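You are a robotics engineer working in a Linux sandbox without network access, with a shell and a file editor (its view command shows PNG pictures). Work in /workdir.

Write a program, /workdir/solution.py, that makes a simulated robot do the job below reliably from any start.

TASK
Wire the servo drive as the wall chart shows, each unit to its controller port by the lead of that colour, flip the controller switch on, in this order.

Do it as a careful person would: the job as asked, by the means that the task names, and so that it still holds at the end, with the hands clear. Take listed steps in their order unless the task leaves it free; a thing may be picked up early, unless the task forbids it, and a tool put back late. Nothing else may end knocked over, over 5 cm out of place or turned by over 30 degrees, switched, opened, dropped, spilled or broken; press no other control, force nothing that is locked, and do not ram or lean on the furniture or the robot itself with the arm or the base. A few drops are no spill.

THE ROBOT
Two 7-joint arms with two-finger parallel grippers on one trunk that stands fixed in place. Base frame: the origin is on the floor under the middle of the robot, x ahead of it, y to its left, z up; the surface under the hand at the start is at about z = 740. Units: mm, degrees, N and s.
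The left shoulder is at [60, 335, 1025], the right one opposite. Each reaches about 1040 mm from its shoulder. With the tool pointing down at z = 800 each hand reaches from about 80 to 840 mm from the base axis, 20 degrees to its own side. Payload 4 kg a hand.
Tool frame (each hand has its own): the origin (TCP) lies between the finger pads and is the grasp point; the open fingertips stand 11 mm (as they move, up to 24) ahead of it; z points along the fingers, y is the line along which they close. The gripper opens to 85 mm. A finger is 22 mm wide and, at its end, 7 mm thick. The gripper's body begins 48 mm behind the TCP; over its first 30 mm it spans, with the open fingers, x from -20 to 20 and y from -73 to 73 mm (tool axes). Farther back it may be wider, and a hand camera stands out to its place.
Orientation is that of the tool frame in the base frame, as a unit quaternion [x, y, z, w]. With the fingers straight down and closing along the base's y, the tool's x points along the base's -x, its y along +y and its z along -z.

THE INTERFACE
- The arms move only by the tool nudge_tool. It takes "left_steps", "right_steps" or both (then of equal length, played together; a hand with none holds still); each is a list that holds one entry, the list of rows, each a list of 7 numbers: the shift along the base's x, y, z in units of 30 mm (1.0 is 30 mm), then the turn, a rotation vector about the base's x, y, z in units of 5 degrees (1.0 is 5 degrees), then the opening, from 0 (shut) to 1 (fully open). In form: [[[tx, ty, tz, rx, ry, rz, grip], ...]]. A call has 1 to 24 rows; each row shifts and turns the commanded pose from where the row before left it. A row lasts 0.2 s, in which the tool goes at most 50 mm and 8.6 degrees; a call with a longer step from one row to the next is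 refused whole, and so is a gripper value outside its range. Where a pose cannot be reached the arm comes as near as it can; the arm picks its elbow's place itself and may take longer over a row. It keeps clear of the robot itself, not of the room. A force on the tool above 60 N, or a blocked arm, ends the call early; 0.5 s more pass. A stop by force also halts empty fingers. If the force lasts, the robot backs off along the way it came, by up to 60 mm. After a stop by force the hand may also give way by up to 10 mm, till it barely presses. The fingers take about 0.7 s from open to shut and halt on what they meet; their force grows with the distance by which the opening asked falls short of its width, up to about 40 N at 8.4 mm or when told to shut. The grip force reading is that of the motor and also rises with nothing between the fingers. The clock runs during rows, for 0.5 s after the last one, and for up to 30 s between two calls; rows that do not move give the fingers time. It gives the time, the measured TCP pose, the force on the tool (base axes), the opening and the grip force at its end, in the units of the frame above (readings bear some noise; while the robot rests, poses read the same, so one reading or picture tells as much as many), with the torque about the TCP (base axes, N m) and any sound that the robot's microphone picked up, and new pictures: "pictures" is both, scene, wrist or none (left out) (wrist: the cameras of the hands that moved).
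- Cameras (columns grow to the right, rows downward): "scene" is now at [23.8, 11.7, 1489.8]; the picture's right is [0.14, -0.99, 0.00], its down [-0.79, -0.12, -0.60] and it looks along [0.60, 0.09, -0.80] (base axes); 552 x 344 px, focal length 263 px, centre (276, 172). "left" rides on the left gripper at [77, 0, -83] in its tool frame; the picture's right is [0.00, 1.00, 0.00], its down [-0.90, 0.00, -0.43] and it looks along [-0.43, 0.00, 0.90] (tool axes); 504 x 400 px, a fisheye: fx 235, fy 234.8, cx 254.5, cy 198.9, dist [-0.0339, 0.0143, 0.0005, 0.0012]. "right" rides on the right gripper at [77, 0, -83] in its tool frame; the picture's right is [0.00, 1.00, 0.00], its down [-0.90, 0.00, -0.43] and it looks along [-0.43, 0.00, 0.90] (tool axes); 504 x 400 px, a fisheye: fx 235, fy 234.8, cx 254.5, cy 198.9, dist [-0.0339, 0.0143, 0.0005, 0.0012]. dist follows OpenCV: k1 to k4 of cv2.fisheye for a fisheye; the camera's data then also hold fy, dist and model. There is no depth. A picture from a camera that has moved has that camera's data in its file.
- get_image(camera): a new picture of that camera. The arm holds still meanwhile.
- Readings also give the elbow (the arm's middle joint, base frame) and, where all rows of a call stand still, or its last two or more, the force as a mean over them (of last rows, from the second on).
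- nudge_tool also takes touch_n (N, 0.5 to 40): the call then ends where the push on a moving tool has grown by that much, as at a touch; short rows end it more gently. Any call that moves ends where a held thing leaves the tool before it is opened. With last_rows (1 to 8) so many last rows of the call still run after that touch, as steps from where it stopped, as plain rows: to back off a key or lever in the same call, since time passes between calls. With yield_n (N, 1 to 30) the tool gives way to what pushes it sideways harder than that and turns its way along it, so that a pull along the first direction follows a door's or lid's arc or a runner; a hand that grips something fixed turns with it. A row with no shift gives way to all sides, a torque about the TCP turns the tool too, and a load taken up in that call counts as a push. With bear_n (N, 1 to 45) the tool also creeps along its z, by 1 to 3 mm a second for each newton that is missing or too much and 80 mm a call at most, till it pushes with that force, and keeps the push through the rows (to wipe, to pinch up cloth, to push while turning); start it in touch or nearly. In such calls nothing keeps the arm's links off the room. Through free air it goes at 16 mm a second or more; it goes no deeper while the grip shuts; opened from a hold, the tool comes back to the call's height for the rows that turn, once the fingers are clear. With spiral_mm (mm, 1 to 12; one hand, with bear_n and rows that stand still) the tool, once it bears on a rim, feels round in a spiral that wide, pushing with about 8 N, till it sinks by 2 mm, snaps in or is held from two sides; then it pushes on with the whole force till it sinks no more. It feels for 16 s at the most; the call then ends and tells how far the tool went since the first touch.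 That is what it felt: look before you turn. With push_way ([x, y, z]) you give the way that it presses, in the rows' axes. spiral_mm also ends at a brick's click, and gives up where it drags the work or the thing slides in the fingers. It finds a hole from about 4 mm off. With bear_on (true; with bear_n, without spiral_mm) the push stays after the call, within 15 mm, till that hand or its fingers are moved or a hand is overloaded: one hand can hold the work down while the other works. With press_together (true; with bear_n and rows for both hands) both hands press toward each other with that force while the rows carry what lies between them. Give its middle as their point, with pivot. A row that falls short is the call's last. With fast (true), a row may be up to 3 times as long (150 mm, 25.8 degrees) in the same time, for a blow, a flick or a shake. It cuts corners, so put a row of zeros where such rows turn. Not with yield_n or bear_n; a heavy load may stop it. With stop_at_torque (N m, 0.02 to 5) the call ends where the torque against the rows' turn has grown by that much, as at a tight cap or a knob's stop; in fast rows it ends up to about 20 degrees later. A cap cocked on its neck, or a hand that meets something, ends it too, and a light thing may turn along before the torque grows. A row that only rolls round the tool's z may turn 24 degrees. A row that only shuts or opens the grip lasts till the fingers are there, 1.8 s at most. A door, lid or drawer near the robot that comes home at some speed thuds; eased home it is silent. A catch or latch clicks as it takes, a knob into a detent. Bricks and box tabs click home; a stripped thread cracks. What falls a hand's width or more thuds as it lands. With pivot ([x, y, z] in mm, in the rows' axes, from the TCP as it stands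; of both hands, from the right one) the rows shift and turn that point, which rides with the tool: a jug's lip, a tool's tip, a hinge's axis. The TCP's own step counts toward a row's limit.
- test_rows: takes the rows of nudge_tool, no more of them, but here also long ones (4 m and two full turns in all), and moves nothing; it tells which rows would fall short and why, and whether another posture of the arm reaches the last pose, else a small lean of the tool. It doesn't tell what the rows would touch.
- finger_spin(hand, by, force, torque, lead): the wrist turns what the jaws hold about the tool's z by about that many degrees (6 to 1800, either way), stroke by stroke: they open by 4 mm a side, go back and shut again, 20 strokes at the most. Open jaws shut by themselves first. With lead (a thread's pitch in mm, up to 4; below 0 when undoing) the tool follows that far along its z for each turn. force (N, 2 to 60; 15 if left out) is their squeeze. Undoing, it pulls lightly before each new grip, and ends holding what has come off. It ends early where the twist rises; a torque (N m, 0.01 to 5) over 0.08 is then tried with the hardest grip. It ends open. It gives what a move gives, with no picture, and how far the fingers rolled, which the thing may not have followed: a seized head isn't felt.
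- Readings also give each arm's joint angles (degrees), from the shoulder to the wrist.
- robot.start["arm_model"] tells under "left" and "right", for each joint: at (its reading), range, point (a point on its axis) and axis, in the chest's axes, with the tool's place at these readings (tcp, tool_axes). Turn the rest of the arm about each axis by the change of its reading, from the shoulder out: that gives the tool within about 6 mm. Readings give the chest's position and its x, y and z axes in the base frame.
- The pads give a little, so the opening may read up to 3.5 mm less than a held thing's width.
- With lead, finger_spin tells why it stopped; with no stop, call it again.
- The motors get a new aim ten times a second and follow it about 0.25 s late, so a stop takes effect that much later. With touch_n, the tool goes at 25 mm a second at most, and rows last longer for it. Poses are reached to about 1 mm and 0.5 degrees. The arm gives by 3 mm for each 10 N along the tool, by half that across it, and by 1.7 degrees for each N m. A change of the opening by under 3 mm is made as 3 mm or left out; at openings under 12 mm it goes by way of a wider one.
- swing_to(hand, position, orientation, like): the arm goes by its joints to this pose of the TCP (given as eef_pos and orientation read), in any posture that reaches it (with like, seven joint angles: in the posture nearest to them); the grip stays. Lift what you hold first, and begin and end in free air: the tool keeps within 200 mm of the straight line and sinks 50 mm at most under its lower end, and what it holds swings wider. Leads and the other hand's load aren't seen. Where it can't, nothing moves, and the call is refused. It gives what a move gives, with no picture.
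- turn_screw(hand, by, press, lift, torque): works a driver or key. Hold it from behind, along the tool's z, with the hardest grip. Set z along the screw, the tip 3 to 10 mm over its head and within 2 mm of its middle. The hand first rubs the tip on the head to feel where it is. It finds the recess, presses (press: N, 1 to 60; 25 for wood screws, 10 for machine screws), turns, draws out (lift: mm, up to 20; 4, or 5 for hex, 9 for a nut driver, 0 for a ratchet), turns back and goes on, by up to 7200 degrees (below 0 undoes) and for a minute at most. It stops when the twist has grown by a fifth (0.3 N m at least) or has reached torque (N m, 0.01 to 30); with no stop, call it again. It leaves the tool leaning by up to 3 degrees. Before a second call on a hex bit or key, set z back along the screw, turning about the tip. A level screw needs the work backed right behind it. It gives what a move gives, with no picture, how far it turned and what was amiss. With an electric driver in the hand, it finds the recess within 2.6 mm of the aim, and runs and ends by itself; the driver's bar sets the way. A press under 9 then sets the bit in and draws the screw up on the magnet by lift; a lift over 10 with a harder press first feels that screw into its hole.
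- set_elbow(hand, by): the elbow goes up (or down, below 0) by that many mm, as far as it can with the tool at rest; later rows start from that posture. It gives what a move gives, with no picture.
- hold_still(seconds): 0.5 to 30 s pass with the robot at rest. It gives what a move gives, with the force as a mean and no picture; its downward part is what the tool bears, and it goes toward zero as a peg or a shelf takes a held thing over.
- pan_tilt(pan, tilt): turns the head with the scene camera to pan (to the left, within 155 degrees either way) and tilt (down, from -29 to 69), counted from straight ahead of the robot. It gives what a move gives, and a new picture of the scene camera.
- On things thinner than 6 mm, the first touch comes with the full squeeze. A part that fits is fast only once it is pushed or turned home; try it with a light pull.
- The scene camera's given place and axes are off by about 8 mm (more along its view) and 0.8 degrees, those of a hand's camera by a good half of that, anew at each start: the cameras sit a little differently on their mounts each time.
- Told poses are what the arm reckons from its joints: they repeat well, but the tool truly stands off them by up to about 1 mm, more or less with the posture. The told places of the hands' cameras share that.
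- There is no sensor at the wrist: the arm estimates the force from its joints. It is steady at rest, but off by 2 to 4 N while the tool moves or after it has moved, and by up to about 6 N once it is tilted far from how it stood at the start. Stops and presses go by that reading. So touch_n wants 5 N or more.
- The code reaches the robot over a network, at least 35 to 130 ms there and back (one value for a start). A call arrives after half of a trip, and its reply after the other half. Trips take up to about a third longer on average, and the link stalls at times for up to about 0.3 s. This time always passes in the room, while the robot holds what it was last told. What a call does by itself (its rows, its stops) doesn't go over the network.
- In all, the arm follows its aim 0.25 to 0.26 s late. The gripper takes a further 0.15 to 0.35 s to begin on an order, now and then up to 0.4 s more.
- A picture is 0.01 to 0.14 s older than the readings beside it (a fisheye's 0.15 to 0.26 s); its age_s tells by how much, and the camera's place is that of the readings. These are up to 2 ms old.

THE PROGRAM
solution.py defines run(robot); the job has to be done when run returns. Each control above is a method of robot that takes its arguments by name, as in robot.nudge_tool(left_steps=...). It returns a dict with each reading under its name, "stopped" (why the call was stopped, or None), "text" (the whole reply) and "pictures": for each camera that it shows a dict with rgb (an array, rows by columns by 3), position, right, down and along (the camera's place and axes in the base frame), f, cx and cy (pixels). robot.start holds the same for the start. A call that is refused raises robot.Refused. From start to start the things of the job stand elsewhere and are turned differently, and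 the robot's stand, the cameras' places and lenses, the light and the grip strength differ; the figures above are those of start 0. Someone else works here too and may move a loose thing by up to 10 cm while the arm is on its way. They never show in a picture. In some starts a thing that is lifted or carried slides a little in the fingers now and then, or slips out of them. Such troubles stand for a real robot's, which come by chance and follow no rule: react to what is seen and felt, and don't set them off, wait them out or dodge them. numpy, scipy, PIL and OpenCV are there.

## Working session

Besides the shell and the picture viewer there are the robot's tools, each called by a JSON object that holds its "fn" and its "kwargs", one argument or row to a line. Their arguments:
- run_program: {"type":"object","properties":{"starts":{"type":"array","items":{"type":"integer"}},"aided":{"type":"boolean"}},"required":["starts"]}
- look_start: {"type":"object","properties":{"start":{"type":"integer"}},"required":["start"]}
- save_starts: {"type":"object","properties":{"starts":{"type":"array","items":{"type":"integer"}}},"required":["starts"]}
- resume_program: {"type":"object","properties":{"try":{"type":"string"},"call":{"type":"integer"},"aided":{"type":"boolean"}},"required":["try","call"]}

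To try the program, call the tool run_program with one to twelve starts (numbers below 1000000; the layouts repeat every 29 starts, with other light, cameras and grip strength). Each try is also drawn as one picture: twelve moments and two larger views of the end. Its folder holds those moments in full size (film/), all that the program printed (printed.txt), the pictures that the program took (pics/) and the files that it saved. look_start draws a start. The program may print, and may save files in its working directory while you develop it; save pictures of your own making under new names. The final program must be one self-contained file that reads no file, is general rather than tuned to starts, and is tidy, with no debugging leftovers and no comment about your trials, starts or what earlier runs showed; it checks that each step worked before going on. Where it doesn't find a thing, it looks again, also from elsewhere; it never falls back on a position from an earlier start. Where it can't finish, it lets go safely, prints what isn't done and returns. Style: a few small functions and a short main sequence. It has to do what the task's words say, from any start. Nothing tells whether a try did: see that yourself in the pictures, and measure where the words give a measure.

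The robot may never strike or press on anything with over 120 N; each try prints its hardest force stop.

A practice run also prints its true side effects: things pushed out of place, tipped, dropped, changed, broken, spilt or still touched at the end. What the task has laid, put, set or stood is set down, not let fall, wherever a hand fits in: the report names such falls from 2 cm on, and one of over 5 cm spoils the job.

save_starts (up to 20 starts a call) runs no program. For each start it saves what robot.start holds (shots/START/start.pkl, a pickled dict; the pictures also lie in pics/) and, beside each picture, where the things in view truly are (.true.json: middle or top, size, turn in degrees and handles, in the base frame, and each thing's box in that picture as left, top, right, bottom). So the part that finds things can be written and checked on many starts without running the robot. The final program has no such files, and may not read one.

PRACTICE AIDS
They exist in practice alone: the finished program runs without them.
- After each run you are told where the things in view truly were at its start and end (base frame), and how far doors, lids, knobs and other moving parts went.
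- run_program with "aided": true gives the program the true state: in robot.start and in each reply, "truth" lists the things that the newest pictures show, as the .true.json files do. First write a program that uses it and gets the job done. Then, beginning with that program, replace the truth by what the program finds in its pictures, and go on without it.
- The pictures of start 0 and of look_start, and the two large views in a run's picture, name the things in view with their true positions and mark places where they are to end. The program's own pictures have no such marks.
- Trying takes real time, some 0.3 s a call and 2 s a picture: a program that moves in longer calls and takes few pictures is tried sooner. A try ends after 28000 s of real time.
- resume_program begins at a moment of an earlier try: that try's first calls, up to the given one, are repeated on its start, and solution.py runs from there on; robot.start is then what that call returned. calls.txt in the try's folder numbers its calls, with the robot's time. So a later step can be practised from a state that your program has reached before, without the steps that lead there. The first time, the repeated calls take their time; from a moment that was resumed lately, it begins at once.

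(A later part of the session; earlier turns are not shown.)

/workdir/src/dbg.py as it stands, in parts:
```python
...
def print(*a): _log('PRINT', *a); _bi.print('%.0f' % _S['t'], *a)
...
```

View /workdir/runs/012_start29/film.png

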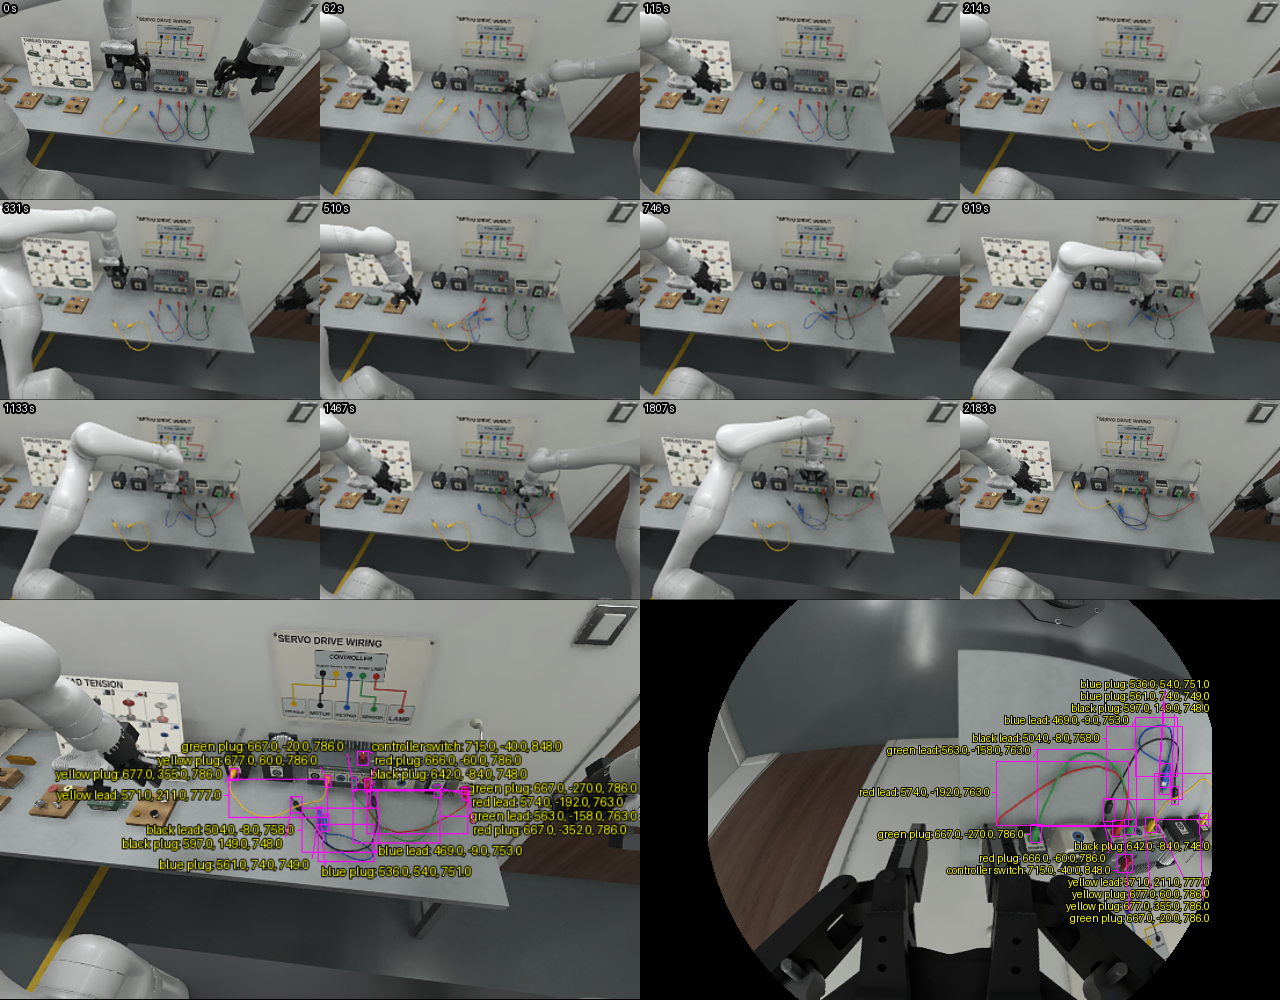

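```bash
cd /workdir && awk '$1>=477 && $1<=510' runs/012_start43/log.txt | cut -c1-150; echo ....; grep -v '^ *[0-9]* *[0-9.]* *\. [lr] ' runs/012_start43/log.txt | grep -v 'feel_for_hole  <gen' | awk '$1>=790' | cut -c1-180 | grep -v '\. test' | head -90
```

```text
 477  613.4   < plug_grasp (red[488.6 -20.3 748.7] yaw 101 pitch -4.8) (([490.3 -29.2 773.1] yaw101) 30 [-11.    0.   23.5])
 477  613.4   > descend_and_grip (right ([490.3 -29.2 773.1] yaw101) 30)
 478  618.0    . r [491.2, -29.5, 818.7] lean 10.3 F [-1.7, 1.7, 1.3] gap 30.0
 479  621.0    . r [489.9, -29.3, 772.8] lean 10.3 F [-0.3, -0.7, 3.1] gap 30.0
 480  622.8    . r [490.0, -29.3, 772.9] lean 10.3 F [-0.3, -0.7, 3.5] gap 16.5
 481  632.4   . r [619.4, -105.5, 854.1] lean 14.9 F [-3.3, -0.2, 0.9] gap 16.0
 482  635.6   . r [639.5, -110.8, 810.1] lean 15.2 F [-1.5, -2.6, -0.9] gap 16.0
 482  635.6   > feel_for_hole (right [ 657.7 -111.6  810.7] 10.0)
 482  635.6   < feel_for_hole  <generator object feel_for_hole at 0x7fcdfe805250>
 483  636.8   . r [642.2, -112.0, 810.2] lean 14.7 F [-3.7, -0.6, -0.3] gap 16.0
 484  637.9   . r [641.4, -111.3, 811.9] lean 15.3 F [-1.1, -1.8, -1.3] gap 16.0
 485  640.1   . r [650.2, -111.2, 810.7] lean 15.2 F [-2.8, 1.5, 1.2] gap 16.0 stopped in row 8 (right hand): the force on the tool changed by as much
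 485  640.1   > push_home (right)
 486  641.8    . r [650.3, -111.0, 810.9] lean 14.8 F [-11.3, -0.5, 3.6] gap 16.0
 487  643.4    . r [650.6, -110.8, 810.6] lean 14.4 F [-18.7, -2.1, 5.3] gap 16.0
 488  645.0    . r [650.9, -111.4, 810.1] lean 13.9 F [-22.2, -3.0, 4.7] gap 15.5
 489  646.6    . r [652.0, -111.8, 808.8] lean 13.4 F [-29.6, -7.2, 4.8] gap 15.5
 490  648.3    . r [654.2, -112.1, 806.3] lean 13.1 F [-30.2, -8.2, 1.8] gap 15.2
 491  649.9    . r [656.6, -112.6, 804.6] lean 12.9 F [-32.9, -7.9, 1.6] gap 15.2
 492  651.5    . r [658.5, -112.5, 803.7] lean 12.7 F [-36.1, -9.4, 0.6] gap 15.2
 493  653.1    . r [666.8, -110.4, 801.1] lean 12.9 F [-25.0, -3.6, -5.3] gap 14.8
 494  654.7    . r [667.0, -110.3, 801.2] lean 12.4 F [-33.7, -6.0, -2.8] gap 14.8
 495  656.4    . r [667.2, -110.2, 801.3] lean 11.9 F [-38.8, -8.5, -0.9] gap 14.8
 496  658.0    . r [667.5, -110.1, 801.1] lean 11.5 F [-39.3, -9.6, 0.2] gap 14.8
 497  659.6    . r [667.7, -110.0, 801.2] lean 10.8 F [-41.1, -8.3, 2.0] gap 14.8
 498  661.3    . r [668.0, -110.0, 801.2] lean 10.1 F [-41.5, -8.3, 3.3] gap 14.8
 499  662.9    . r [667.9, -110.0, 801.4] lean 9.4 F [-43.0, -7.0, 3.0] gap 14.8
 500  664.8    . r [667.1, -110.1, 800.7] lean 12.5 F [-31.5, -4.9, -4.9] gap 14.8
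 501  666.4    . r [665.3, -109.8, 810.1] lean 14.9 F [-6.5, -1.3, -3.0] gap 14.8
 502  667.6    . r [664.3, -111.5, 811.7] lean 15.3 F [-2.3, -0.7, 0.1] gap 14.8
 502  667.6   < push_home  False
 503  669.2   . r [637.0, -111.2, 810.5] lean 15.2 F [-3.2, -0.8, -2.2] gap 14.8
 504  670.5   . r [642.4, -111.8, 808.8] lean 15.1 F [-2.5, 0.4, -4.3] gap 14.8
 505  671.5   . r [641.9, -111.4, 808.2] lean 15.2 F [-1.1, 0.0, -2.2] gap 14.8
 506  674.9   . r [663.3, -112.0, 807.8] lean 15.1 F [-2.9, -0.2, -0.4] gap 14.8
 506  674.9   > push_home (right)
 507  676.5    . r [665.4, -110.9, 807.8] lean 14.9 F [-6.9, 0.3, -2.2] gap 14.8
 508  678.1    . r [665.5, -110.7, 807.7] lean 14.5 F [-15.1, -2.0, 0.0] gap 14.8
 509  679.8    . r [665.6, -110.7, 807.7] lean 14.2 F [-21.0, -4.0, 2.0] gap 14.8
 510  681.4    . r [666.4, -110.7, 806.9] lean 13.7 F [-26.5, -6.4, 4.8] gap 15.2
....
 790 1154.2   < push_home  False
 792 1157.3   > set_down (right ([527.6 -70.3 771. ] yaw-0))
 796 1164.1  ! plug_in the red plug did not go in
 796 1164.1  PRINT the red plug did not go in
 796 1164.1  > survey (-198.3 88.2)
 813 1180.4  < lead_in (red) Lead(['red[521.6 -79.  748.5] yaw 33 pitch -1.1'] len 268)
 813 1180.4  > plug_in (red[521.6 -79.  748.5] yaw 33 pitch -1.1 1)
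 815 1183.8   > inspect (right [521.6 -79.  748.5])
 824 1191.2   < plug_grasp (red[521.1 -79.3 750.1] yaw 33 pitch -1.0) (([515.2 -83.1 767.5] yaw33) 30 [-7.  0. 20.])
 824 1191.2   > descend_and_grip (right ([515.2 -83.1 767.5] yaw33) 30)
 829 1209.9   > feel_for_hole (right [ 661.7 -111.6  807.2] 10.0)
 832 1214.7   > push_home (right)
 836 1221.0   < push_home  True
 838 1224.2  > survey (-47.4 284.6)
 855 1240.7  < lead_in (blue) Lead(['blue[559.2  50.4 748. ] yaw 56 pitch 0.9', 'blue[547.2 170.8 748.2] yaw 42 pitch -0.1'] len 458)
 855 1240.7  > plug_in (blue[559.2  50.4 748. ] yaw 56 pitch 0.9 0)
 857 1243.7   > inspect (right [559.2  50.4 748. ])
 866 1250.8   < plug_grasp (blue[559.2  50.  748.7] yaw 56 pitch 0.8) (([555.3  44.1 767.5] yaw56) 30 [-7.  0. 20.])
 866 1250.8   > descend_and_grip (right ([555.3  44.1 767.5] yaw56) 30)
 871 1276.2   > feel_for_hole (right [ 661.7 -216.8  807.2] 13.0)
 890 1301.1   > push_home (right)
 894 1307.4   < push_home  True
 896 1311.1  > survey (-153.2 279.3)
 913 1327.8  < lead_in (blue) Lead(['blue[547.8 114.  750.4] yaw 77 pitch 0.3'] len 544)
 913 1327.8  > plug_in (blue[547.8 114.  750.4] yaw 77 pitch 0.3 1)
 914 1327.8   > inspect (left [547.8 114.  750.4])
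 923 1334.3   < plug_grasp (blue[548.4 115.  747.5] yaw 75 pitch -3.3) (([546.6 108.2 767.5] yaw75) 30 [-7.  0. 20.])
 923 1334.3   > descend_and_grip (left ([546.6 108.2 767.5] yaw75) 30)
 928 1355.7   > feel_for_hole (left [663.  -31.5 805.4] 13.0)
 947 1381.6   > push_home (left)
 951 1387.9   < push_home  True
 953 1391.4  > survey (-383.4 -34.4)
 969 1407.0  < lead_in (black) Lead(['black[ 577.1 -246.6  747.1] yaw 5 pitch -2.4', 'black[ 576.8 -166.   746.2] yaw 3 pitch -5.2'] len 130)
 969 1407.0  > plug_in (black[ 576.8 -166.   746.2] yaw 3 pitch -5.2 1)
 971 1410.1   > inspect (left [ 576.8 -166.   746.2])
 985 1421.6   ! plug_grasp the black plug has no room round it
 985 1421.6  ! plug_in the black plug has no room round it
 985 1421.6  PRINT the black plug has no room round it
 985 1421.6  > relay (Lead(['black[ 577.1 -246.6  747.1] yaw 5 pitch -2.4', 'black[ 576.8 -166.   746.2] yaw 3 pitch -5.2'] len 130) [583.7 113.7 748. ])
 985 1421.6    > inspect (right [ 546.6 -227.4  759.1])
 995 1431.9   ! cord_grasp the black cord has no room round it
 995 1431.9  ! relay the black cord has no room round it
 995 1431.9  PRINT the black cord has no room round it
 995 1431.9  > survey (-362.5 -56.9)
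1010 1443.4  < lead_in (black) Lead(['black[ 577.1 -246.5  747. ] yaw 5 pitch -3.5', 'black[ 577.  -166.   747.1] yaw 3 pitch -4.5'] len 127)
1010 1443.4  > plug_in (black[ 577.  -166.   747.1] yaw 3 pitch -4.5 1)
1012 1446.4   > inspect (left [ 577.  -166.   747.1])
1025 1456.3   ! plug_grasp the black plug has no room round it
1025 1456.3  ! plug_in the black plug has no room round it
1025 1456.3  PRINT the black plug has no room round it
1025 1456.3  > relay (Lead(['black[ 577.1 -246.5  747. ] yaw 5 pitch -3.5', 'black[ 577.  -166.   747.1] yaw 3 pitch -4.5'] len 127) [583.7 113.7 748. ])
1025 1456.3    > inspect (right [ 548.6 -224.5  759.1])
1035 1466.5   ! cord_grasp the black cord has no room round it
1035 1466.5  ! relay the black cord has no room round it
1035 1466.5  PRINT the black cord has no room round it
1035 1466.5  > survey (-361.3 -58.1)
1050 1478.0  < lead_in (black) Lead(['black[ 576.9 -246.3  747.3] yaw 6 pitch -3.4', 'black[ 576.6 -165.7  746.1] yaw 3 pitch -4.7'] len 129)
1050 1478.0  > plug_in (black[ 576.6 -165.7  746.1] yaw 3 pitch -4.7 1)
1052 1481.1   > inspect (left [ 576.6 -165.7  746.1])
1065 1491.2   ! plug_grasp the black plug has no room round it
1065 1491.2  ! plug_in the black plug has no room round it
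1065 1491.2  PRINT the black plug has no room round it
1065 1491.2  > relay (Lead(['black[ 576.9 -246.3  747.3] yaw 6 pitch -3.4', 'black[ 576.6 -165.7  746.1] yaw 3 pitch -4.7'] len 129) [583.7 113.7 748. ])
1065 1491.2    > inspect (right [ 549.  -223.3  759.1])
1075 1501.8   ! cord_grasp the black cord has no room round it
1075 1501.8  ! relay the black cord has no room round it
1075 1501.8  PRINT the black cord has no room round it
1075 1501.8  > survey (-362.1 -56.9)
1090 1513.4  < lead_in (black) Lead(['black[ 576.9 -246.6  747.4] yaw 6 pitch -3.9', 'black[ 574.7 -166.1  746.9] yaw 3 pitch -3.5'] len 127)
1090 1513.4  > plug_in (black[ 574.7 -166.1  746.9] yaw 3 pitch -3.5 1)
1092 1516.4   > inspect (left [ 574.7 -166.1  746.9])
1105 1526.5   ! plug_grasp the black plug has no room round it
1105 1526.5  ! plug_in the black plug has no room round it
1105 1526.5  PRINT the black plug has no room round it
1105 1526.5  > relay (Lead(['black[ 576.9 -246.6  747.4] yaw 6 pitch -3.9', 'black[ 574.7 -166.1  746.9] yaw 3 pitch -3.5'] len 127) [583.7 113.7 748. ])
1105 1526.5    > inspect (right [ 548.5 -224.1  759.1])
1115 1536.6   ! cord_grasp the black cord has no room round it
1115 1536.6  ! relay the black cord has no room round it
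1115 1536.6  PRINT the black cord has no room round it
1115 1536.6  > survey (-361.2 -57.6)
1130 1547.9  < lead_in (black) Lead(['black[ 576.5 -247.1  746.5] yaw 6 pitch -4.1', 'black[ 574.9 -166.2  745.8] yaw 4 pitch -4.9'] len 128)
1130 1547.9  > plug_in (black[ 574.9 -166.2  745.8] yaw 4 pitch -4.9 1)
1132 1550.9   > inspect (left [ 574.9 -166.2  745.8])
1145 1560.8   ! plug_grasp the black plug has no room round it
1145 1560.8  ! plug_in the black plug has no room round it
1145 1560.8  PRINT the black plug has no room round it
1145 1560.8  > relay (Lead(['black[ 576.5 -247.1  746.5] yaw 6 pitch -4.1', 'black[ 574.9 -166.2  745.8] yaw 4 pitch -4.9'] len 128) [583.7 113.7 748. ])
1145 1560.8    > inspect (right [ 548.6 -223.2  759.1])
1155 1571.2   ! cord_grasp the black cord has no room round it
1155 1571.2  ! relay the black cord has no room round it
```

```bash
cd /workdir && awk '$1>=758 && $1<=790' runs/012_start29/log.txt | cut -c1-130; grep -v '^ *[0-9]* *[0-9.]* *\. [lr] ' runs/012_start29/log.txt | grep -v 'feel_for_hole  <gen' | awk '$1>=832' | cut -c1-180 | grep -v '\. test' | grep -v survey | head -90
```

```text
 758  965.5   < plug_grasp (blue[588.6 128.9 749.2] yaw 18 pitch -2.0) (([581.9 126.7 767.5] yaw18) 30 [-7.  0. 20.])
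 758  965.5   > descend_and_grip (left ([581.9 126.7 767.5] yaw18) 30)
 759  968.0    . l [581.3, 126.8, 812.9] lean 15.1 F [-2.1, 2.3, 1.0] gap 30.2
 760  971.1    . l [582.2, 126.7, 767.7] lean 15.0 F [-1.8, -0.5, 2.6] gap 30.2
 761  972.9    . l [582.2, 126.6, 767.8] lean 15.0 F [-1.8, -0.6, 2.8] gap 16.9
 762  982.9   . l [639.4, 18.9, 805.4] lean 15.1 F [-1.9, -1.3, 1.4] gap 16.9
 763  983.9   . l [639.6, 19.1, 806.2] lean 15.1 F [-2.0, -1.8, 1.4] gap 16.9
 763  983.9   > feel_for_hole (left [660.8  18.1 805.9] 13.0)
 763  983.9   < feel_for_hole  <generator object feel_for_hole at 0x7f8e86eb1360>
 764  985.2   . l [641.6, 17.4, 805.9] lean 14.9 F [-2.2, -1.1, 0.4] gap 16.9
 765  986.2   . l [642.9, 18.7, 805.6] lean 15.1 F [-1.4, -1.2, -1.4] gap 16.9
 766  988.1   . l [647.3, 17.5, 805.6] lean 14.9 F [-2.3, 2.7, 0.1] gap 16.9 stopped in row 6 (left hand): the force on the tool c
 767  989.4   . l [637.9, 17.9, 806.0] lean 15.1 F [-2.4, 1.6, 1.0] gap 16.9
 768  990.8   . l [642.0, 18.7, 803.6] lean 15.1 F [-2.9, 1.7, 0.4] gap 16.9
 769  991.9   . l [642.2, 17.7, 803.7] lean 14.9 F [-3.2, 0.5, -0.6] gap 16.9
 770  994.0   . l [647.2, 17.1, 802.3] lean 14.7 F [-2.4, 2.1, 1.5] gap 16.9 stopped in row 7 (left hand): the force on the tool c
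 771  995.3   . l [638.2, 18.0, 803.1] lean 14.7 F [-1.1, 1.0, 1.5] gap 16.9
 772  996.5   . l [641.4, 18.2, 807.9] lean 15.3 F [-1.5, -0.9, -1.7] gap 16.9
 773  997.6   . l [642.3, 17.7, 808.6] lean 14.8 F [-3.0, -0.2, 0.4] gap 16.9
 774  999.6   . l [647.1, 17.3, 808.7] lean 14.9 F [-4.0, 3.0, 1.0] gap 16.9 stopped in row 7 (left hand): the force on the tool c
 775 1000.8   . l [638.1, 17.9, 808.4] lean 14.8 F [-2.5, 2.1, 0.8] gap 16.9
 776 1002.1   . l [641.7, 15.5, 806.1] lean 14.9 F [-2.1, 1.8, 0.5] gap 16.9
 777 1003.1   . l [641.7, 15.4, 806.1] lean 15.3 F [-0.6, 1.3, 0.8] gap 16.9
 778 1005.2   . l [646.9, 15.7, 805.6] lean 14.8 F [-3.1, 0.3, 0.8] gap 16.9 stopped in row 7 (left hand): the force on the tool c
 779 1006.4   . l [638.3, 15.6, 806.3] lean 15.3 F [-0.2, 1.3, 1.6] gap 16.9
 780 1007.6   . l [641.7, 20.4, 805.7] lean 14.8 F [-0.9, 0.6, 0.7] gap 16.9
 781 1008.7   . l [641.8, 20.4, 805.8] lean 14.8 F [-0.9, 0.7, 0.8] gap 16.9
 782 1010.8   . l [647.2, 20.2, 805.7] lean 14.7 F [-1.9, -0.4, 0.4] gap 16.9 stopped in row 7 (left hand): the force on the tool 
 783 1012.0   . l [637.6, 20.8, 806.0] lean 15.1 F [-0.4, 0.6, -0.7] gap 16.9
 784 1013.3   . l [642.1, 15.5, 803.7] lean 15.1 F [-1.5, 2.0, 0.3] gap 16.9
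 785 1014.3   . l [642.1, 15.3, 803.5] lean 14.9 F [-1.8, 2.6, 0.9] gap 16.9
 786 1016.5   . l [647.1, 15.4, 803.3] lean 14.7 F [-2.3, -0.1, 0.0] gap 16.9 stopped in row 7 (left hand): the force on the tool 
 787 1017.7   . l [638.7, 16.1, 803.2] lean 14.7 F [-2.1, -1.0, -1.7] gap 16.9
 788 1018.9   . l [641.1, 15.2, 808.1] lean 15.1 F [-1.3, 1.7, -2.4] gap 16.9
 789 1020.0   . l [642.2, 15.6, 808.2] lean 15.2 F [-2.5, 0.7, -0.5] gap 16.9
 790 1022.0   . l [647.1, 15.0, 808.0] lean 14.7 F [-3.7, 1.2, 0.9] gap 16.9 stopped in row 7 (left hand): the force on the tool c
 832 1082.0   > set_down (left ([581.6 128.9 767.5] yaw-0))
 836 1089.6  ! plug_in the blue plug did not go in
 836 1089.6  PRINT the blue plug did not go in
 853 1105.3  < lead_in (blue) Lead(['blue[511.3 -99.7 747.3] yaw -141 pitch -1.7', 'blue[589.4 127.2 748.9] yaw -0 pitch -1.5'] len 434)
 853 1105.3  > plug_in (blue[589.4 127.2 748.9] yaw -0 pitch -1.5 1)
 855 1108.9   > inspect (left [589.4 127.2 748.9])
 864 1115.7   < plug_grasp (blue[588.  127.4 749.3] yaw -0 pitch -1.2) (([581.  127.4 767.5] yaw-0) 30 [-7.  0. 20.])
 864 1115.7   > descend_and_grip (left ([581.  127.4 767.5] yaw-0) 30)
 869 1134.0   > feel_for_hole (left [660.8  18.1 805.9] 13.0)
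 938 1231.5   > set_down (left ([571.  157.4 767.5] yaw-0))
 942 1239.2  ! plug_in the blue plug did not go in
 942 1239.2  PRINT the blue plug did not go in
 959 1255.5  < lead_in (blue) Lead(['blue[509.2 -95.1 746.4] yaw -135 pitch 1.6', 'blue[579.1 155.6 748.8] yaw 1 pitch -1.9'] len 445)
 959 1255.5  > plug_in (blue[579.1 155.6 748.8] yaw 1 pitch -1.9 1)
 961 1258.8   > inspect (left [579.1 155.6 748.8])
 970 1265.5   < plug_grasp (blue[578.3 156.1 748.5] yaw 1 pitch -0.4) (([571.3 156.  767.5] yaw1) 30 [-7.  0. 20.])
 970 1265.5   > descend_and_grip (left ([571.3 156.  767.5] yaw1) 30)
 974 1274.4  ! plug_in the fingers did not close on the blue plug alone
 974 1274.4  PRINT the fingers did not close on the blue plug alone
 974 1274.4  > relay (Lead(['blue[509.2 -95.1 746.4] yaw -135 pitch 1.6', 'blue[579.1 155.6 748.8] yaw 1 pitch -1.9'] len 445) [603.2  73.8 748. ])
 974 1274.4    > inspect (left [406.7  40.1 773. ])
 984 1281.6   < cord_grasp (Lead(['blue[509.2 -95.1 746.4] yaw -135 pitch 1.6', 'blue[579.1 155.6 748.8] yaw 1 pitch -1.9'] len 445) 97) (left ([406.8  46.1 776.9] yaw-86) 20)
 985 1281.6   > descend_and_grip (left ([406.8  46.1 776.9] yaw-86) 20)
 992 1303.5   > set_down (left ([464.9  77.9 770. ] yaw-81))
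1013 1328.2  < lead_in (blue) Lead(['blue[524.5  34.2 746.5] yaw -112 pitch -1.2', 'blue[601.4  89.7 749.5] yaw -55 pitch -1.1'] len 249)
1013 1328.2  > plug_in (blue[524.5  34.2 746.5] yaw -112 pitch -1.2 0)
1014 1328.2   > inspect (right [524.5  34.2 746.5])
1023 1335.1   < plug_grasp (blue[526.3  34.8 748.7] yaw -111 pitch -5.4) (([528.   39.5 769.2] yaw-111) 30 [-7.  0. 20.])
1023 1335.1   > descend_and_grip (right ([528.   39.5 769.2] yaw-111) 30)
1027 1346.3  ! plug_in the fingers did not close on the blue plug alone
1027 1346.3  PRINT the fingers did not close on the blue plug alone
1027 1346.3  > relay (Lead(['blue[524.5  34.2 746.5] yaw -112 pitch -1.2', 'blue[601.4  89.7 749.5] yaw -55 pitch -1.1'] len 249) [603.2  73.8 748. ])
1027 1346.3    > inspect (left [499.  133.5 754.5])
1038 1357.8   < cord_grasp (Lead(['blue[524.5  34.2 746.5] yaw -112 pitch -1.2', 'blue[601.4  89.7 749.5] yaw -55 pitch -1.1'] len 249) 60) (left ([507.  137.9 765.1] yaw14) 20)
1039 1357.8   > descend_and_grip (left ([507.  137.9 765.1] yaw14) 20)
1046 1376.1   > set_down (left ([509.2  82.8 770. ] yaw62))
1067 1400.8  < lead_in (blue) Lead(['blue[536.2  31.3 748.1] yaw -95 pitch 2.1', 'blue[587.7 115.5 749.2] yaw -35 pitch 0.6'] len 188)
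1067 1400.8  > plug_in (blue[536.2  31.3 748.1] yaw -95 pitch 2.1 0)
1068 1400.8   > inspect (right [536.2  31.3 748.1])
1077 1407.5   < plug_grasp (blue[537.7  31.5 749. ] yaw -95 pitch -3.8) (([538.2  37.1 769.5] yaw-95) 30 [-7.  0. 20.])
1077 1407.5   > descend_and_grip (right ([538.2  37.1 769.5] yaw-95) 30)
1082 1431.9   > feel_for_hole (right [ 664.2 -166.8  805.8] 13.0)
1151 1529.0   > set_down (right ([530.7  51.5 767.5] yaw-0))
1155 1537.9  ! plug_in the blue plug did not go in
1155 1537.9  PRINT the blue plug did not go in
1206 1584.5  PRINT the blue lead was not found
1256 1633.3  PRINT the blue lead was not found
1271 1648.9  < lead_in (black) Lead(['black[ 610.6 -193.5  747.1] yaw 26 pitch -2.0', 'black[ 601.6 -151.   746.2] yaw -6 pitch -1.6'] len 42)
1271 1648.9  > plug_in (black[ 601.6 -151.   746.2] yaw -6 pitch -1.6 1)
1273 1651.9   > inspect (left [ 601.6 -151.   746.2])
1286 1662.3   ! plug_grasp the black plug has no room round it
1286 1662.3  ! plug_in the black plug has no room round it
1286 1662.3  PRINT the black plug has no room round it
1286 1662.3  > relay (Lead(['black[ 610.6 -193.5  747.1] yaw 26 pitch -2.0', 'black[ 601.6 -151.   746.2] yaw -6 pitch -1.6'] len 42) [586.2 163.1 748. ])
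1286 1662.3    > inspect (right [ 604.3 -172.1  774.9])
1296 1673.2   < cord_grasp (Lead(['black[ 610.6 -193.5  747.1] yaw 26 pitch -2.0', 'black[ 601.6 -151.   746.2] yaw -6 pitch -1.6'] len 42) 11) (right ([ 570.3 -211.8  765. ] yaw24
1297 1673.2   > descend_and_grip (right ([ 570.3 -211.8  765. ] yaw24) 20)
1305 1692.9   > set_down (right ([552.4 121.8 770. ] yaw27))
1360 1749.0  PRINT the black lead was not found
1410 1798.0  PRINT the black lead was not found
1460 1846.9  PRINT the black lead was not found
1510 1895.7  PRINT the black lead was not found
1560 1944.1  PRINT the black lead was not found
1610 1993.0  PRINT the black lead was not found
1660 2043.4  PRINT the black lead was not found
1676 2061.6  < lead_in (yellow) Lead(['yellow[424.5 215.2 747.9] yaw 125 pitch -0.8', 'yellow[417.7 297.8 749.2] yaw 41 pitch -0.1'] len 451)
1676 2061.6  > plug_in (yellow[417.7 297.8 749.2] yaw 41 pitch -0.1 1)
1677 2061.6   > inspect (left [417.7 297.8 749.2])
1686 2068.9   < plug_grasp (yellow[417.7 298.3 748.7] yaw 40 pitch 0.3) (([412.3 293.8 768. ] yaw40) 30 [-7.  0. 20.])
1686 2068.9   > descend_and_grip (left ([412.3 293.8 768. ] yaw40) 30)
1691 2092.2   > feel_for_hole (left [660.8 353.2 805.9] 30.0)
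1694 2097.7   > push_home (left)
1702 2110.9   < push_home  True
1720 2128.3  < lead_in (yellow) Lead(['yellow[488.3 225.2 748.8] yaw 38 pitch 1.1'] len 423)
1720 2128.3  > plug_in (yellow[488.3 225.2 748.8] yaw 38 pitch 1.1 0)
1721 2128.3   > inspect (left [488.3 225.2 748.8])
1730 2135.6   < plug_grasp (yellow[488.4 225.5 748.5] yaw 38 pitch 0.2) (([482.9 221.2 768. ] yaw38) 30 [-7.  0. 20.])
1730 2135.6   > descend_and_grip (left ([482.9 221.2 768. ] yaw38) 30)
1735 2158.1   > feel_for_hole (left [660.8  58.2 805.9] 30.0)
1738 2163.4   > push_home (left)
1746 2176.4   < push_home  True
```

```bash
cd /workdir && for r in '865 869' '971 974' '1024 1027' '1078 1082' '704 707'; do set -- $r; awk -v a=$1 -v b=$2 '$1>=a && $1<=b' runs/012_start29/log.txt | grep '\. [lr]' | cut -c1-110; echo; done; echo second; awk '$1>=869 && $1<=938' runs/012_start29/log.txt | grep stopped | cut -c1-100; echo third; awk '$1>=1082 && $1<=1151' runs/012_start29/log.txt | grep stopped | cut -c1-100; echo s43;  awk '$1>=871 && $1<=951' runs/012_start43/log.txt | grep -E 'stopped|snap' | cut -c1-100; ls runs/012_start29/pics | sed -n '1,6p;300,306p'
```

```text
 865 1118.1    . l [580.9, 127.7, 813.2] lean 14.9 F [-1.7, 0.5, 3.2] gap 29.5
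 866 1121.2    . l [581.4, 127.6, 767.0] lean 14.9 F [-2.7, 0.3, 1.3] gap 29.5
 867 1122.8    . l [581.4, 127.5, 767.2] lean 14.9 F [-2.6, 0.1, 1.5] gap 16.9
 868 1132.5   . l [637.4, 18.3, 814.4] lean 15.2 F [-4.0, 0.6, 1.6] gap 16.9
 869 1134.0   . l [639.9, 18.5, 805.5] lean 15.2 F [-2.4, 0.6, 1.9] gap 16.9

 971 1267.9    . l [571.3, 156.7, 812.5] lean 15.2 F [-3.4, 0.4, 3.5] gap 29.5
 972 1270.9    . l [571.4, 155.1, 767.9] lean 15.2 F [-1.9, 1.8, 1.7] gap 29.5
 973 1272.8    . l [571.6, 155.0, 768.3] lean 15.2 F [-1.3, 0.6, 1.4] gap 17.3
 974 1274.4   . l [571.8, 155.0, 767.4] lean 15.2 F [-1.9, -0.1, 1.2] gap 29.9

1024 1339.8    . r [527.9, 39.4, 813.3] lean 9.5 F [-0.5, 0.0, 1.3] gap 29.9
1025 1342.6    . r [528.3, 39.7, 769.7] lean 10.0 F [1.1, -0.6, 2.6] gap 29.9
1026 1344.6    . r [528.3, 39.8, 770.0] lean 10.0 F [1.3, -0.5, 2.8] gap 17.3
1027 1346.3   . r [528.3, 39.8, 770.0] lean 10.0 F [1.0, -0.6, 2.3] gap 29.9

1078 1411.9    . r [538.4, 37.6, 815.4] lean 11.3 F [0.5, -2.0, 2.5] gap 29.9
1079 1415.0    . r [538.1, 37.3, 769.3] lean 11.3 F [-0.1, -0.9, 1.4] gap 29.9
1080 1416.6    . r [538.1, 37.3, 769.3] lean 11.3 F [-0.1, -1.1, 1.4] gap 16.9
1081 1426.3   . r [602.6, -104.2, 848.1] lean 14.2 F [-0.5, 0.5, -0.8] gap 16.9
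1082 1431.9   . r [642.4, -167.4, 806.1] lean 14.9 F [0.6, -0.1, 1.2] gap 16.9

 704  890.9    . r [513.6, -97.4, 815.2] lean 9.2 F [0.3, 0.3, 1.1] gap 29.9
 705  893.9    . r [514.0, -97.4, 769.2] lean 9.2 F [-0.4, -0.4, 2.8] gap 29.9
 706  895.6    . r [514.0, -97.3, 769.4] lean 8.8 F [0.0, -0.8, 2.4] gap 17.3
 707  897.2   . r [514.0, -97.3, 769.4] lean 9.1 F [-0.2, -0.6, 1.7] gap 29.9

second
 872 1138.3   . l [647.4, 17.8, 805.1] lean 14.2 F [-3.5, 2.6, 0.2] gap 16.9 stopped in row 7 (left 
 876 1144.0   . l [647.0, 18.2, 803.1] lean 14.6 F [-2.9, 1.0, -0.9] gap 16.9 stopped in row 7 (left
 880 1149.5   . l [646.9, 18.0, 808.4] lean 15.1 F [-3.1, -0.4, -0.6] gap 16.9 stopped in row 6 (lef
 884 1155.2   . l [646.8, 15.2, 805.9] lean 14.9 F [-3.1, 0.5, 2.1] gap 16.9 stopped in row 7 (left 
 888 1160.9   . l [647.0, 19.4, 805.5] lean 14.9 F [-2.6, 1.0, 1.5] gap 16.9 stopped in row 8 (left 
 892 1166.5   . l [647.0, 14.7, 803.5] lean 14.6 F [-5.0, 0.8, 0.0] gap 16.9 stopped in row 7 (left 
 896 1172.1   . l [647.2, 15.4, 807.8] lean 14.5 F [-4.4, 1.4, 0.1] gap 16.9 stopped in row 7 (left 
 900 1177.9   . l [647.0, 20.0, 802.6] lean 14.7 F [-0.1, 1.2, 0.8] gap 16.9 stopped in row 8 (left 
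 904 1183.4   . l [646.9, 19.9, 807.7] lean 14.9 F [-6.8, 1.3, 0.7] gap 16.9 stopped in row 7 (left 
 908 1188.9   . l [646.8, 17.6, 800.6] lean 14.7 F [-2.9, 0.8, 1.0] gap 16.9 stopped in row 6 (left 
 912 1194.6   . l [647.0, 18.1, 811.4] lean 14.8 F [-3.3, 2.4, -0.1] gap 16.9 stopped in row 7 (left
 916 1200.2   . l [647.0, 15.6, 800.8] lean 14.8 F [-1.9, 0.8, -0.2] gap 16.9 stopped in row 6 (left
 920 1206.0   . l [646.9, 15.0, 810.2] lean 14.7 F [-3.8, 0.4, 0.0] gap 16.9 stopped in row 7 (left 
 924 1211.6   . l [647.0, 20.3, 800.8] lean 14.8 F [-3.8, 2.2, 0.6] gap 16.9 stopped in row 7 (left 
 928 1217.3   . l [647.0, 20.1, 810.1] lean 14.7 F [-1.8, 0.4, 0.8] gap 16.9 stopped in row 7 (left 
 932 1222.8   . l [646.9, 12.9, 805.4] lean 14.8 F [-4.2, 2.5, 0.3] gap 16.9 stopped in row 6 (left 
 936 1228.6   . l [646.9, 22.2, 805.5] lean 14.9 F [-2.6, 1.5, 1.1] gap 16.9 stopped in row 7 (left 
third
1085 1436.3   . r [650.6, -166.9, 805.5] lean 14.8 F [-0.7, -0.2, 0.0] gap 16.9 stopped in row 6 (ri
1089 1441.8   . r [650.2, -166.6, 803.2] lean 14.4 F [-1.6, 0.0, -0.4] gap 16.9 stopped in row 6 (ri
1093 1447.3   . r [650.2, -167.0, 808.7] lean 15.1 F [-0.5, -0.1, -0.3] gap 16.9 stopped in row 7 (r
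1097 1452.8   . r [649.9, -169.1, 805.9] lean 14.9 F [-0.6, 0.3, -0.9] gap 16.9 stopped in row 7 (ri
1101 1458.4   . r [650.4, -163.8, 805.7] lean 14.8 F [0.1, -0.8, -0.5] gap 16.9 stopped in row 7 (ri
1105 1463.8   . r [649.8, -169.3, 803.4] lean 15.3 F [-1.5, -0.6, 1.0] gap 16.9 stopped in row 6 (ri
1109 1469.3   . r [650.0, -168.5, 808.7] lean 14.9 F [-1.1, -0.6, -0.9] gap 16.9 stopped in row 7 (r
1113 1475.1   . r [650.0, -163.5, 802.8] lean 14.8 F [-1.2, -0.5, -0.5] gap 16.9 stopped in row 7 (r
1117 1480.6   . r [650.3, -164.0, 808.9] lean 14.9 F [-0.7, -0.8, 0.0] gap 16.9 stopped in row 7 (ri
1121 1486.0   . r [649.9, -166.2, 800.2] lean 14.9 F [0.0, -0.7, 0.2] gap 16.9 stopped in row 7 (rig
1125 1491.8   . r [650.1, -166.6, 809.8] lean 14.9 F [-1.0, -0.4, 0.3] gap 16.9 stopped in row 7 (ri
1129 1497.5   . r [650.1, -168.8, 801.5] lean 14.9 F [-1.6, -1.1, 0.8] gap 16.9 stopped in row 6 (ri
1133 1503.3   . r [650.3, -168.7, 810.2] lean 14.7 F [-2.1, -0.8, 0.8] gap 16.9 stopped in row 7 (ri
1137 1509.1   . r [650.2, -163.7, 799.6] lean 14.4 F [-0.7, 0.8, 0.4] gap 16.9 stopped in row 7 (rig
1141 1514.8   . r [650.1, -164.1, 810.4] lean 14.8 F [-0.7, 0.3, 0.4] gap 16.9 stopped in row 7 (rig
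1145 1520.4   . r [650.0, -171.2, 805.3] lean 14.8 F [-0.3, -0.6, -0.2] gap 16.9 stopped in row 7 (r
1149 1526.2   . r [650.4, -162.0, 805.3] lean 14.8 F [-0.7, -0.6, 0.2] gap 16.9 stopped in row 7 (ri
s43
 874 1280.2   . r [646.2, -217.1, 808.0] lean 14.7 F [-2.9, -0.7, -0.9] gap 15.2 stops so far: 10 st
 878 1285.1   . r [646.3, -216.8, 804.6] lean 14.8 F [-3.8, 0.3, 1.1] gap 15.2 stops so far: 10 stop
 882 1290.2   . r [646.4, -217.3, 809.9] lean 14.9 F [-4.1, 0.0, 0.3] gap 14.8 stops so far: 10 stop
 886 1295.2   . r [646.1, -219.3, 807.1] lean 14.8 F [-2.6, -2.2, 0.0] gap 14.8 stops so far: 10 sto
 890 1301.1   . r [654.5, -214.6, 806.2] lean 14.4 F [-2.8, -2.0, -1.1] gap 14.8 stops so far: 10 st
 893 1306.0    . r [659.2, -214.7, 806.1] lean 14.1 F [-16.6, -2.9, 0.0] gap 14.8 heard: snap stops 
 931 1359.9   . l [647.7, -31.9, 805.1] lean 14.9 F [-2.1, -1.8, -3.0] gap 14.8 stops so far: 10 sto
 935 1365.2   . l [647.7, -31.7, 802.6] lean 14.8 F [-4.5, -1.1, -2.9] gap 14.8 stops so far: 10 sto
 939 1370.4   . l [647.6, -31.3, 807.9] lean 14.7 F [-3.0, -1.0, -1.3] gap 14.8 stops so far: 10 sto
 943 1375.6   . l [647.9, -34.9, 805.2] lean 14.7 F [-3.9, -1.0, -3.2] gap 14.8 stops so far: 10 sto
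 947 1381.6   . l [656.1, -29.8, 806.4] lean 14.8 F [-2.0, -1.4, -2.6] gap 14.8 stops so far: 10 sto
 950 1386.5    . l [661.0, -29.8, 806.7] lean 14.4 F [-14.4, 2.5, 1.8] gap 14.8 heard: snap stops so
000_left.json
000_left.png
000_right.json
000_right.png
000_scene.json
000_scene.png
1498_left.png
1501_left.json
1501_left.png
1504_left.json
1504_left.png
1507_left.json
1507_left.png
```

```bash
cd /workdir && ls runs/012_start29/pics | grep png | sort -n | awk 'NR>=4 && NR<=30' | tr '\n' ' '; echo; ls runs/012_start29/pics | grep png | sort -n | tr '\n' ' ' | cut -c1-3000; cat tmp/mont.py tmp/up.py; ls shots | head -40; ls shots/0; cat shots/0/*scene.true.json 2>/dev/null | head -c 2500
```

```text
009_left.png 012_left.png 017_right.png 021_right.png 025_right.png 029_right.png 032_right.png 036_right.png 039_right.png 042_right.png 046_right.png 051_left.png 055_left.png 058_left.png 062_left.png 065_left.png 069_left.png 072_left.png 078_left.png 082_left.png 085_left.png 088_left.png 092_left.png 095_left.png 101_right.png 104_right.png 108_right.png 
000_left.png 000_right.png 000_scene.png 009_left.png 012_left.png 017_right.png 021_right.png 025_right.png 029_right.png 032_right.png 036_right.png 039_right.png 042_right.png 046_right.png 051_left.png 055_left.png 058_left.png 062_left.png 065_left.png 069_left.png 072_left.png 078_left.png 082_left.png 085_left.png 088_left.png 092_left.png 095_left.png 101_right.png 104_right.png 108_right.png 111_right.png 114_right.png 119_left.png 122_left.png 125_left.png 145_left.png 148_left.png 152_left.png 155_left.png 158_left.png 161_left.png 166_right.png 169_right.png 172_right.png 176_right.png 179_right.png 183_right.png 186_right.png 189_right.png 197_left.png 201_left.png 204_left.png 207_left.png 210_left.png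 213_left.png 218_right.png 221_right.png 224_right.png 227_right.png 231_right.png 234_right.png 237_right.png 241_right.png 249_left.png 252_left.png 255_left.png 258_left.png 262_left.png 265_left.png 269_right.png 272_right.png 275_right.png 278_right.png 282_right.png 285_right.png 288_right.png 292_right.png 295_right.png 298_right.png 302_left.png 305_left.png 308_left.png 312_left.png 315_left.png 318_left.png 322_right.png 326_right.png 329_right.png 347_left.png 351_left.png 354_left.png 357_left.png 360_left.png 363_left.png 367_right.png 370_right.png 373_right.png 377_right.png 380_right.png 384_left.png 387_left.png 390_left.png 393_left.png 397_left.png 400_left.png 403_left.png 406_left.png 409_left.png 413_right.png 416_right.png 419_right.png 422_right.png 426_right.png 430_left.png 433_left.png 436_left.png 453_left.png 456_left.png 459_left.png 462_left.png 466_left.png 469_left.png 473_right.png 476_right.png 479_right.png 482_right.png 485_right.png 489_right.png 492_right.png 495_right.png 498_right.png 502_left.png 507_right.png 510_right.png 513_right.png 531_right.png 535_right.png 538_right.png 541_right.png 545_left.png 550_right.png 553_right.png 556_right.png 576_right.png 580_left.png 583_left.png 586_left.png 590_left.png 595_right.png 598_right.png 601_right.png 654_right.png 658_left.png 661_left.png 665_left.png 668_left.png 673_right.png 676_right.png 679_right.png 697_right.png 700_right.png 704_left.png 707_left.png 710_left.png 713_left.png 716_left.png 719_left.png 722_left.png 725_left.png 728_left.png 732_right.png 735_right.png 738_right.png 742_right.png 745_right.png 749_right.png 752_right.png 755_right.png 763_right.png 766_right.png 769_right.png 787_left.png 790_left.png 793_left.png 797_right.png 800_right.png 805_left.png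 808_left.png 811_left.png 896_left.png 899_left.png 902_left.png 906_right.png 909_right.png 914_left.png 917_left.png 920_left.png 1004_left.png 1007_left.png 1010_left.png 1014_right.png 1018_right.png 1023_left.png 1026_left.png 1029_left.png 1037_left.png 1040_left.png 1043_left.png 1059_left.png 1062_left.png 1065_left.png 1070_right.png 1073_right.png 1077_right.png 1080_right.png 1083_right.png 1092_left.png 1095_left.png 1098_left.png 1114_left.png 1117_left.p
import pickle,cv2,numpy as np,sys
def mont(ims,cols,out='tmp/a.png',s=1):
    ims=[cv2.resize(np.ascontiguousarray(i),None,fx=s,fy=s,interpolation=cv2.INTER_AREA if s<1 else cv2.INTER_CUBIC) for i in ims]
    ims=[np.dstack([i]*3) if i.ndim==2 else i for i in ims]
    ims=[(i.clip(0,1)*255).astype(np.uint8) if i.dtype!=np.uint8 else i for i in ims]
    h=max(i.shape[0] for i in ims); w=max(i.shape[1] for i in ims)
    M=np.zeros((-(-len(ims)//cols)*h,cols*w,3),np.uint8)
    for k,i in enumerate(ims): M[k//cols*h:k//cols*h+i.shape[0],k%cols*w:k%cols*w+i.shape[1]]=i
    cv2.imwrite(out,M[...,::-1])
import sys,cv2,numpy as np
# up.py out scale files... [crop x0,y0,x1,y1]
def up(f,s,crop=None):
    im=cv2.imread(f)
    if crop: im=im[crop[1]:crop[3],crop[0]:crop[2]]
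    return cv2.resize(im,None,fx=s,fy=s,interpolation=cv2.INTER_CUBIC)
if __name__=='__main__':
    out=sys.argv[1]; s=float(sys.argv[2]); cols=int(sys.argv[3]); crop=None
    fs=sys.argv[4:]
    if ',' in fs[0]: crop=[int(v) for v in fs[0].split(',')]; fs=fs[1:]
    ims=[up(f,s,crop) for f in fs]
    h=max(i.shape[0] for i in ims); w=max(i.shape[1] for i in ims)
    rows=(len(ims)+cols-1)//cols
    M=np.zeros((rows*h,cols*w,3),np.uint8)
    for k,i in enumerate(ims):
        M[k//cols*h:k//cols*h+i.shape[0],k%cols*w:k%cols*w+i.shape[1]]=i
        if len(ims)>1: cv2.putText(M,fs[k][-32:],(k%cols*w+3,k//cols*h+14),0,0.45,(0,255,255),1)
    cv2.imwrite(out,M)
0
1
10
11
12
13
14
15
16
17
18
19
2
20
21
22
23
24
25
26
27
28
3
4
5
6
7
8
9
pics
start.pkl
```

```bash
cd /workdir && P=runs/012_start29/pics; python3 tmp/up.py tmp/a.png 2.5 2 120,40,390,240 $P/029_right.png $P/039_right.png $P/062_left.png $P/069_left.png; python3 tmp/up.py tmp/b.png 3 2 150,90,360,240 $P/805_left.png $P/808_left.png $P/811_left.png $P/914_left.png $P/917_left.png $P/920_left.png; ls shots/0/pics; python3 -c "
import json,glob
for f in glob.glob('shots/0/pics/*scene.true.json'):
    d=json.load(open(f))
    for t in (d if isinstance(d,list) else d.get('things',d)): print(str(t)[:260])
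" | head -40
```

```text
000_left.json
000_left.png
000_left.true.json
000_right.json
000_right.png
000_right.true.json
000_scene.json
000_scene.png
000_scene.true.json
{'name': 'black lead', 'centre': [460.0, -147.0, 745.0], 'corners': [[403.0, -106.0, 745.0], [402.0, -191.0, 743.0], [563.0, -193.0, 748.0], [554.0, -87.0, 748.0]], 'top_z': 748.0, 'box': [322, 183, 360, 232]}
{'name': 'black plug', 'centre': [588.0, -84.0, 748.0], 'size': [16.0, 16.0, 72.0], 'yaw': -86.0, 'tilt': 90, 'foot_top_z': [740.0, 756.0], 'box': [320, 166, 325, 183]}
{'name': 'black plug', 'centre': [597.0, -192.0, 748.0], 'size': [16.0, 16.0, 72.0], 'yaw': -89.0, 'tilt': 90, 'foot_top_z': [740.0, 756.0], 'box': [351, 167, 357, 184]}
{'name': 'yellow lead', 'centre': [444.0, 310.0, 743.0], 'corners': [[373.0, 298.0, 742.0], [513.0, 221.0, 748.0], [556.0, 322.0, 748.0], [398.0, 370.0, 742.0]], 'top_z': 748.0, 'box': [178, 169, 232, 218]}
{'name': 'yellow plug', 'centre': [587.0, 309.0, 748.0], 'size': [16.0, 16.0, 72.0], 'yaw': -113.0, 'tilt': 90, 'foot_top_z': [740.0, 756.0], 'box': [207, 156, 220, 170]}
{'name': 'yellow plug', 'centre': [544.0, 207.0, 748.0], 'size': [16.0, 16.0, 72.0], 'yaw': -113.0, 'tilt': 90, 'foot_top_z': [740.0, 756.0], 'box': [232, 168, 244, 183]}
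{'name': 'blue lead', 'centre': [437.0, -3.0, 744.0], 'corners': [[364.0, -6.0, 742.0], [405.0, -70.0, 743.0], [549.0, 3.0, 747.0], [492.0, 97.0, 748.0]], 'top_z': 748.0, 'box': [267, 181, 317, 233]}
{'name': 'blue plug', 'centre': [513.0, 112.0, 748.0], 'size': [15.0, 15.0, 55.0], 'yaw': -55.0, 'tilt': 89, 'foot_top_z': [740.0, 756.0], 'box': [259, 179, 268, 192]}
{'name': 'blue plug', 'centre': [570.0, 16.0, 747.0], 'size': [15.0, 15.0, 55.0], 'yaw': -59.0, 'tilt': 90, 'foot_top_z': [740.0, 755.0], 'box': [289, 169, 297, 181]}
{'name': 'green lead', 'centre': [493.0, -141.0, 743.0], 'corners': [[424.0, -160.0, 742.0], [565.0, -229.0, 747.0], [603.0, -126.0, 747.0], [459.0, -78.0, 742.0]], 'top_z': 747.0, 'box': [318, 173, 365, 221]}
{'name': 'green plug', 'centre': [625.0, -134.0, 747.0], 'size': [15.0, 15.0, 52.0], 'yaw': -111.0, 'tilt': 90, 'foot_top_z': [740.0, 755.0], 'box': [333, 163, 340, 173]}
{'name': 'green plug', 'centre': [587.0, -238.0, 747.0], 'size': [15.0, 15.0, 52.0], 'yaw': -110.0, 'tilt': 90, 'foot_top_z': [740.0, 755.0], 'box': [364, 174, 371, 185]}
{'name': 'red lead', 'centre': [481.0, 15.0, 744.0], 'corners': [[416.0, 51.0, 746.0], [420.0, -22.0, 744.0], [576.0, -42.0, 747.0], [582.0, 74.0, 747.0]], 'top_z': 747.0, 'box': [273, 171, 311, 219]}
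{'name': 'red plug', 'centre': [606.0, 74.0, 747.0], 'size': [15.0, 15.0, 52.0], 'yaw': -89.0, 'tilt': 90, 'foot_top_z': [740.0, 755.0], 'box': [276, 160, 281, 171]}
{'name': 'red plug', 'centre': [600.0, -40.0, 747.0], 'size': [15.0, 15.0, 52.0], 'yaw': -84.0, 'tilt': 90, 'foot_top_z': [740.0, 755.0], 'box': [307, 165, 312, 177]}
{'name': 'controller switch', 'centre': [715.0, -40.0, 848.0], 'handles': [[715.0, -40.0, 853.0]], 'moves': 'turns', 'axis': [0.0, 0.0, -1.0], 'pivot': [715.0, -40.0, 838.0], 'now': 0.0, 'shut_open': [0.0, 90.0], 'box': [310, 121, 319, 133]}
```

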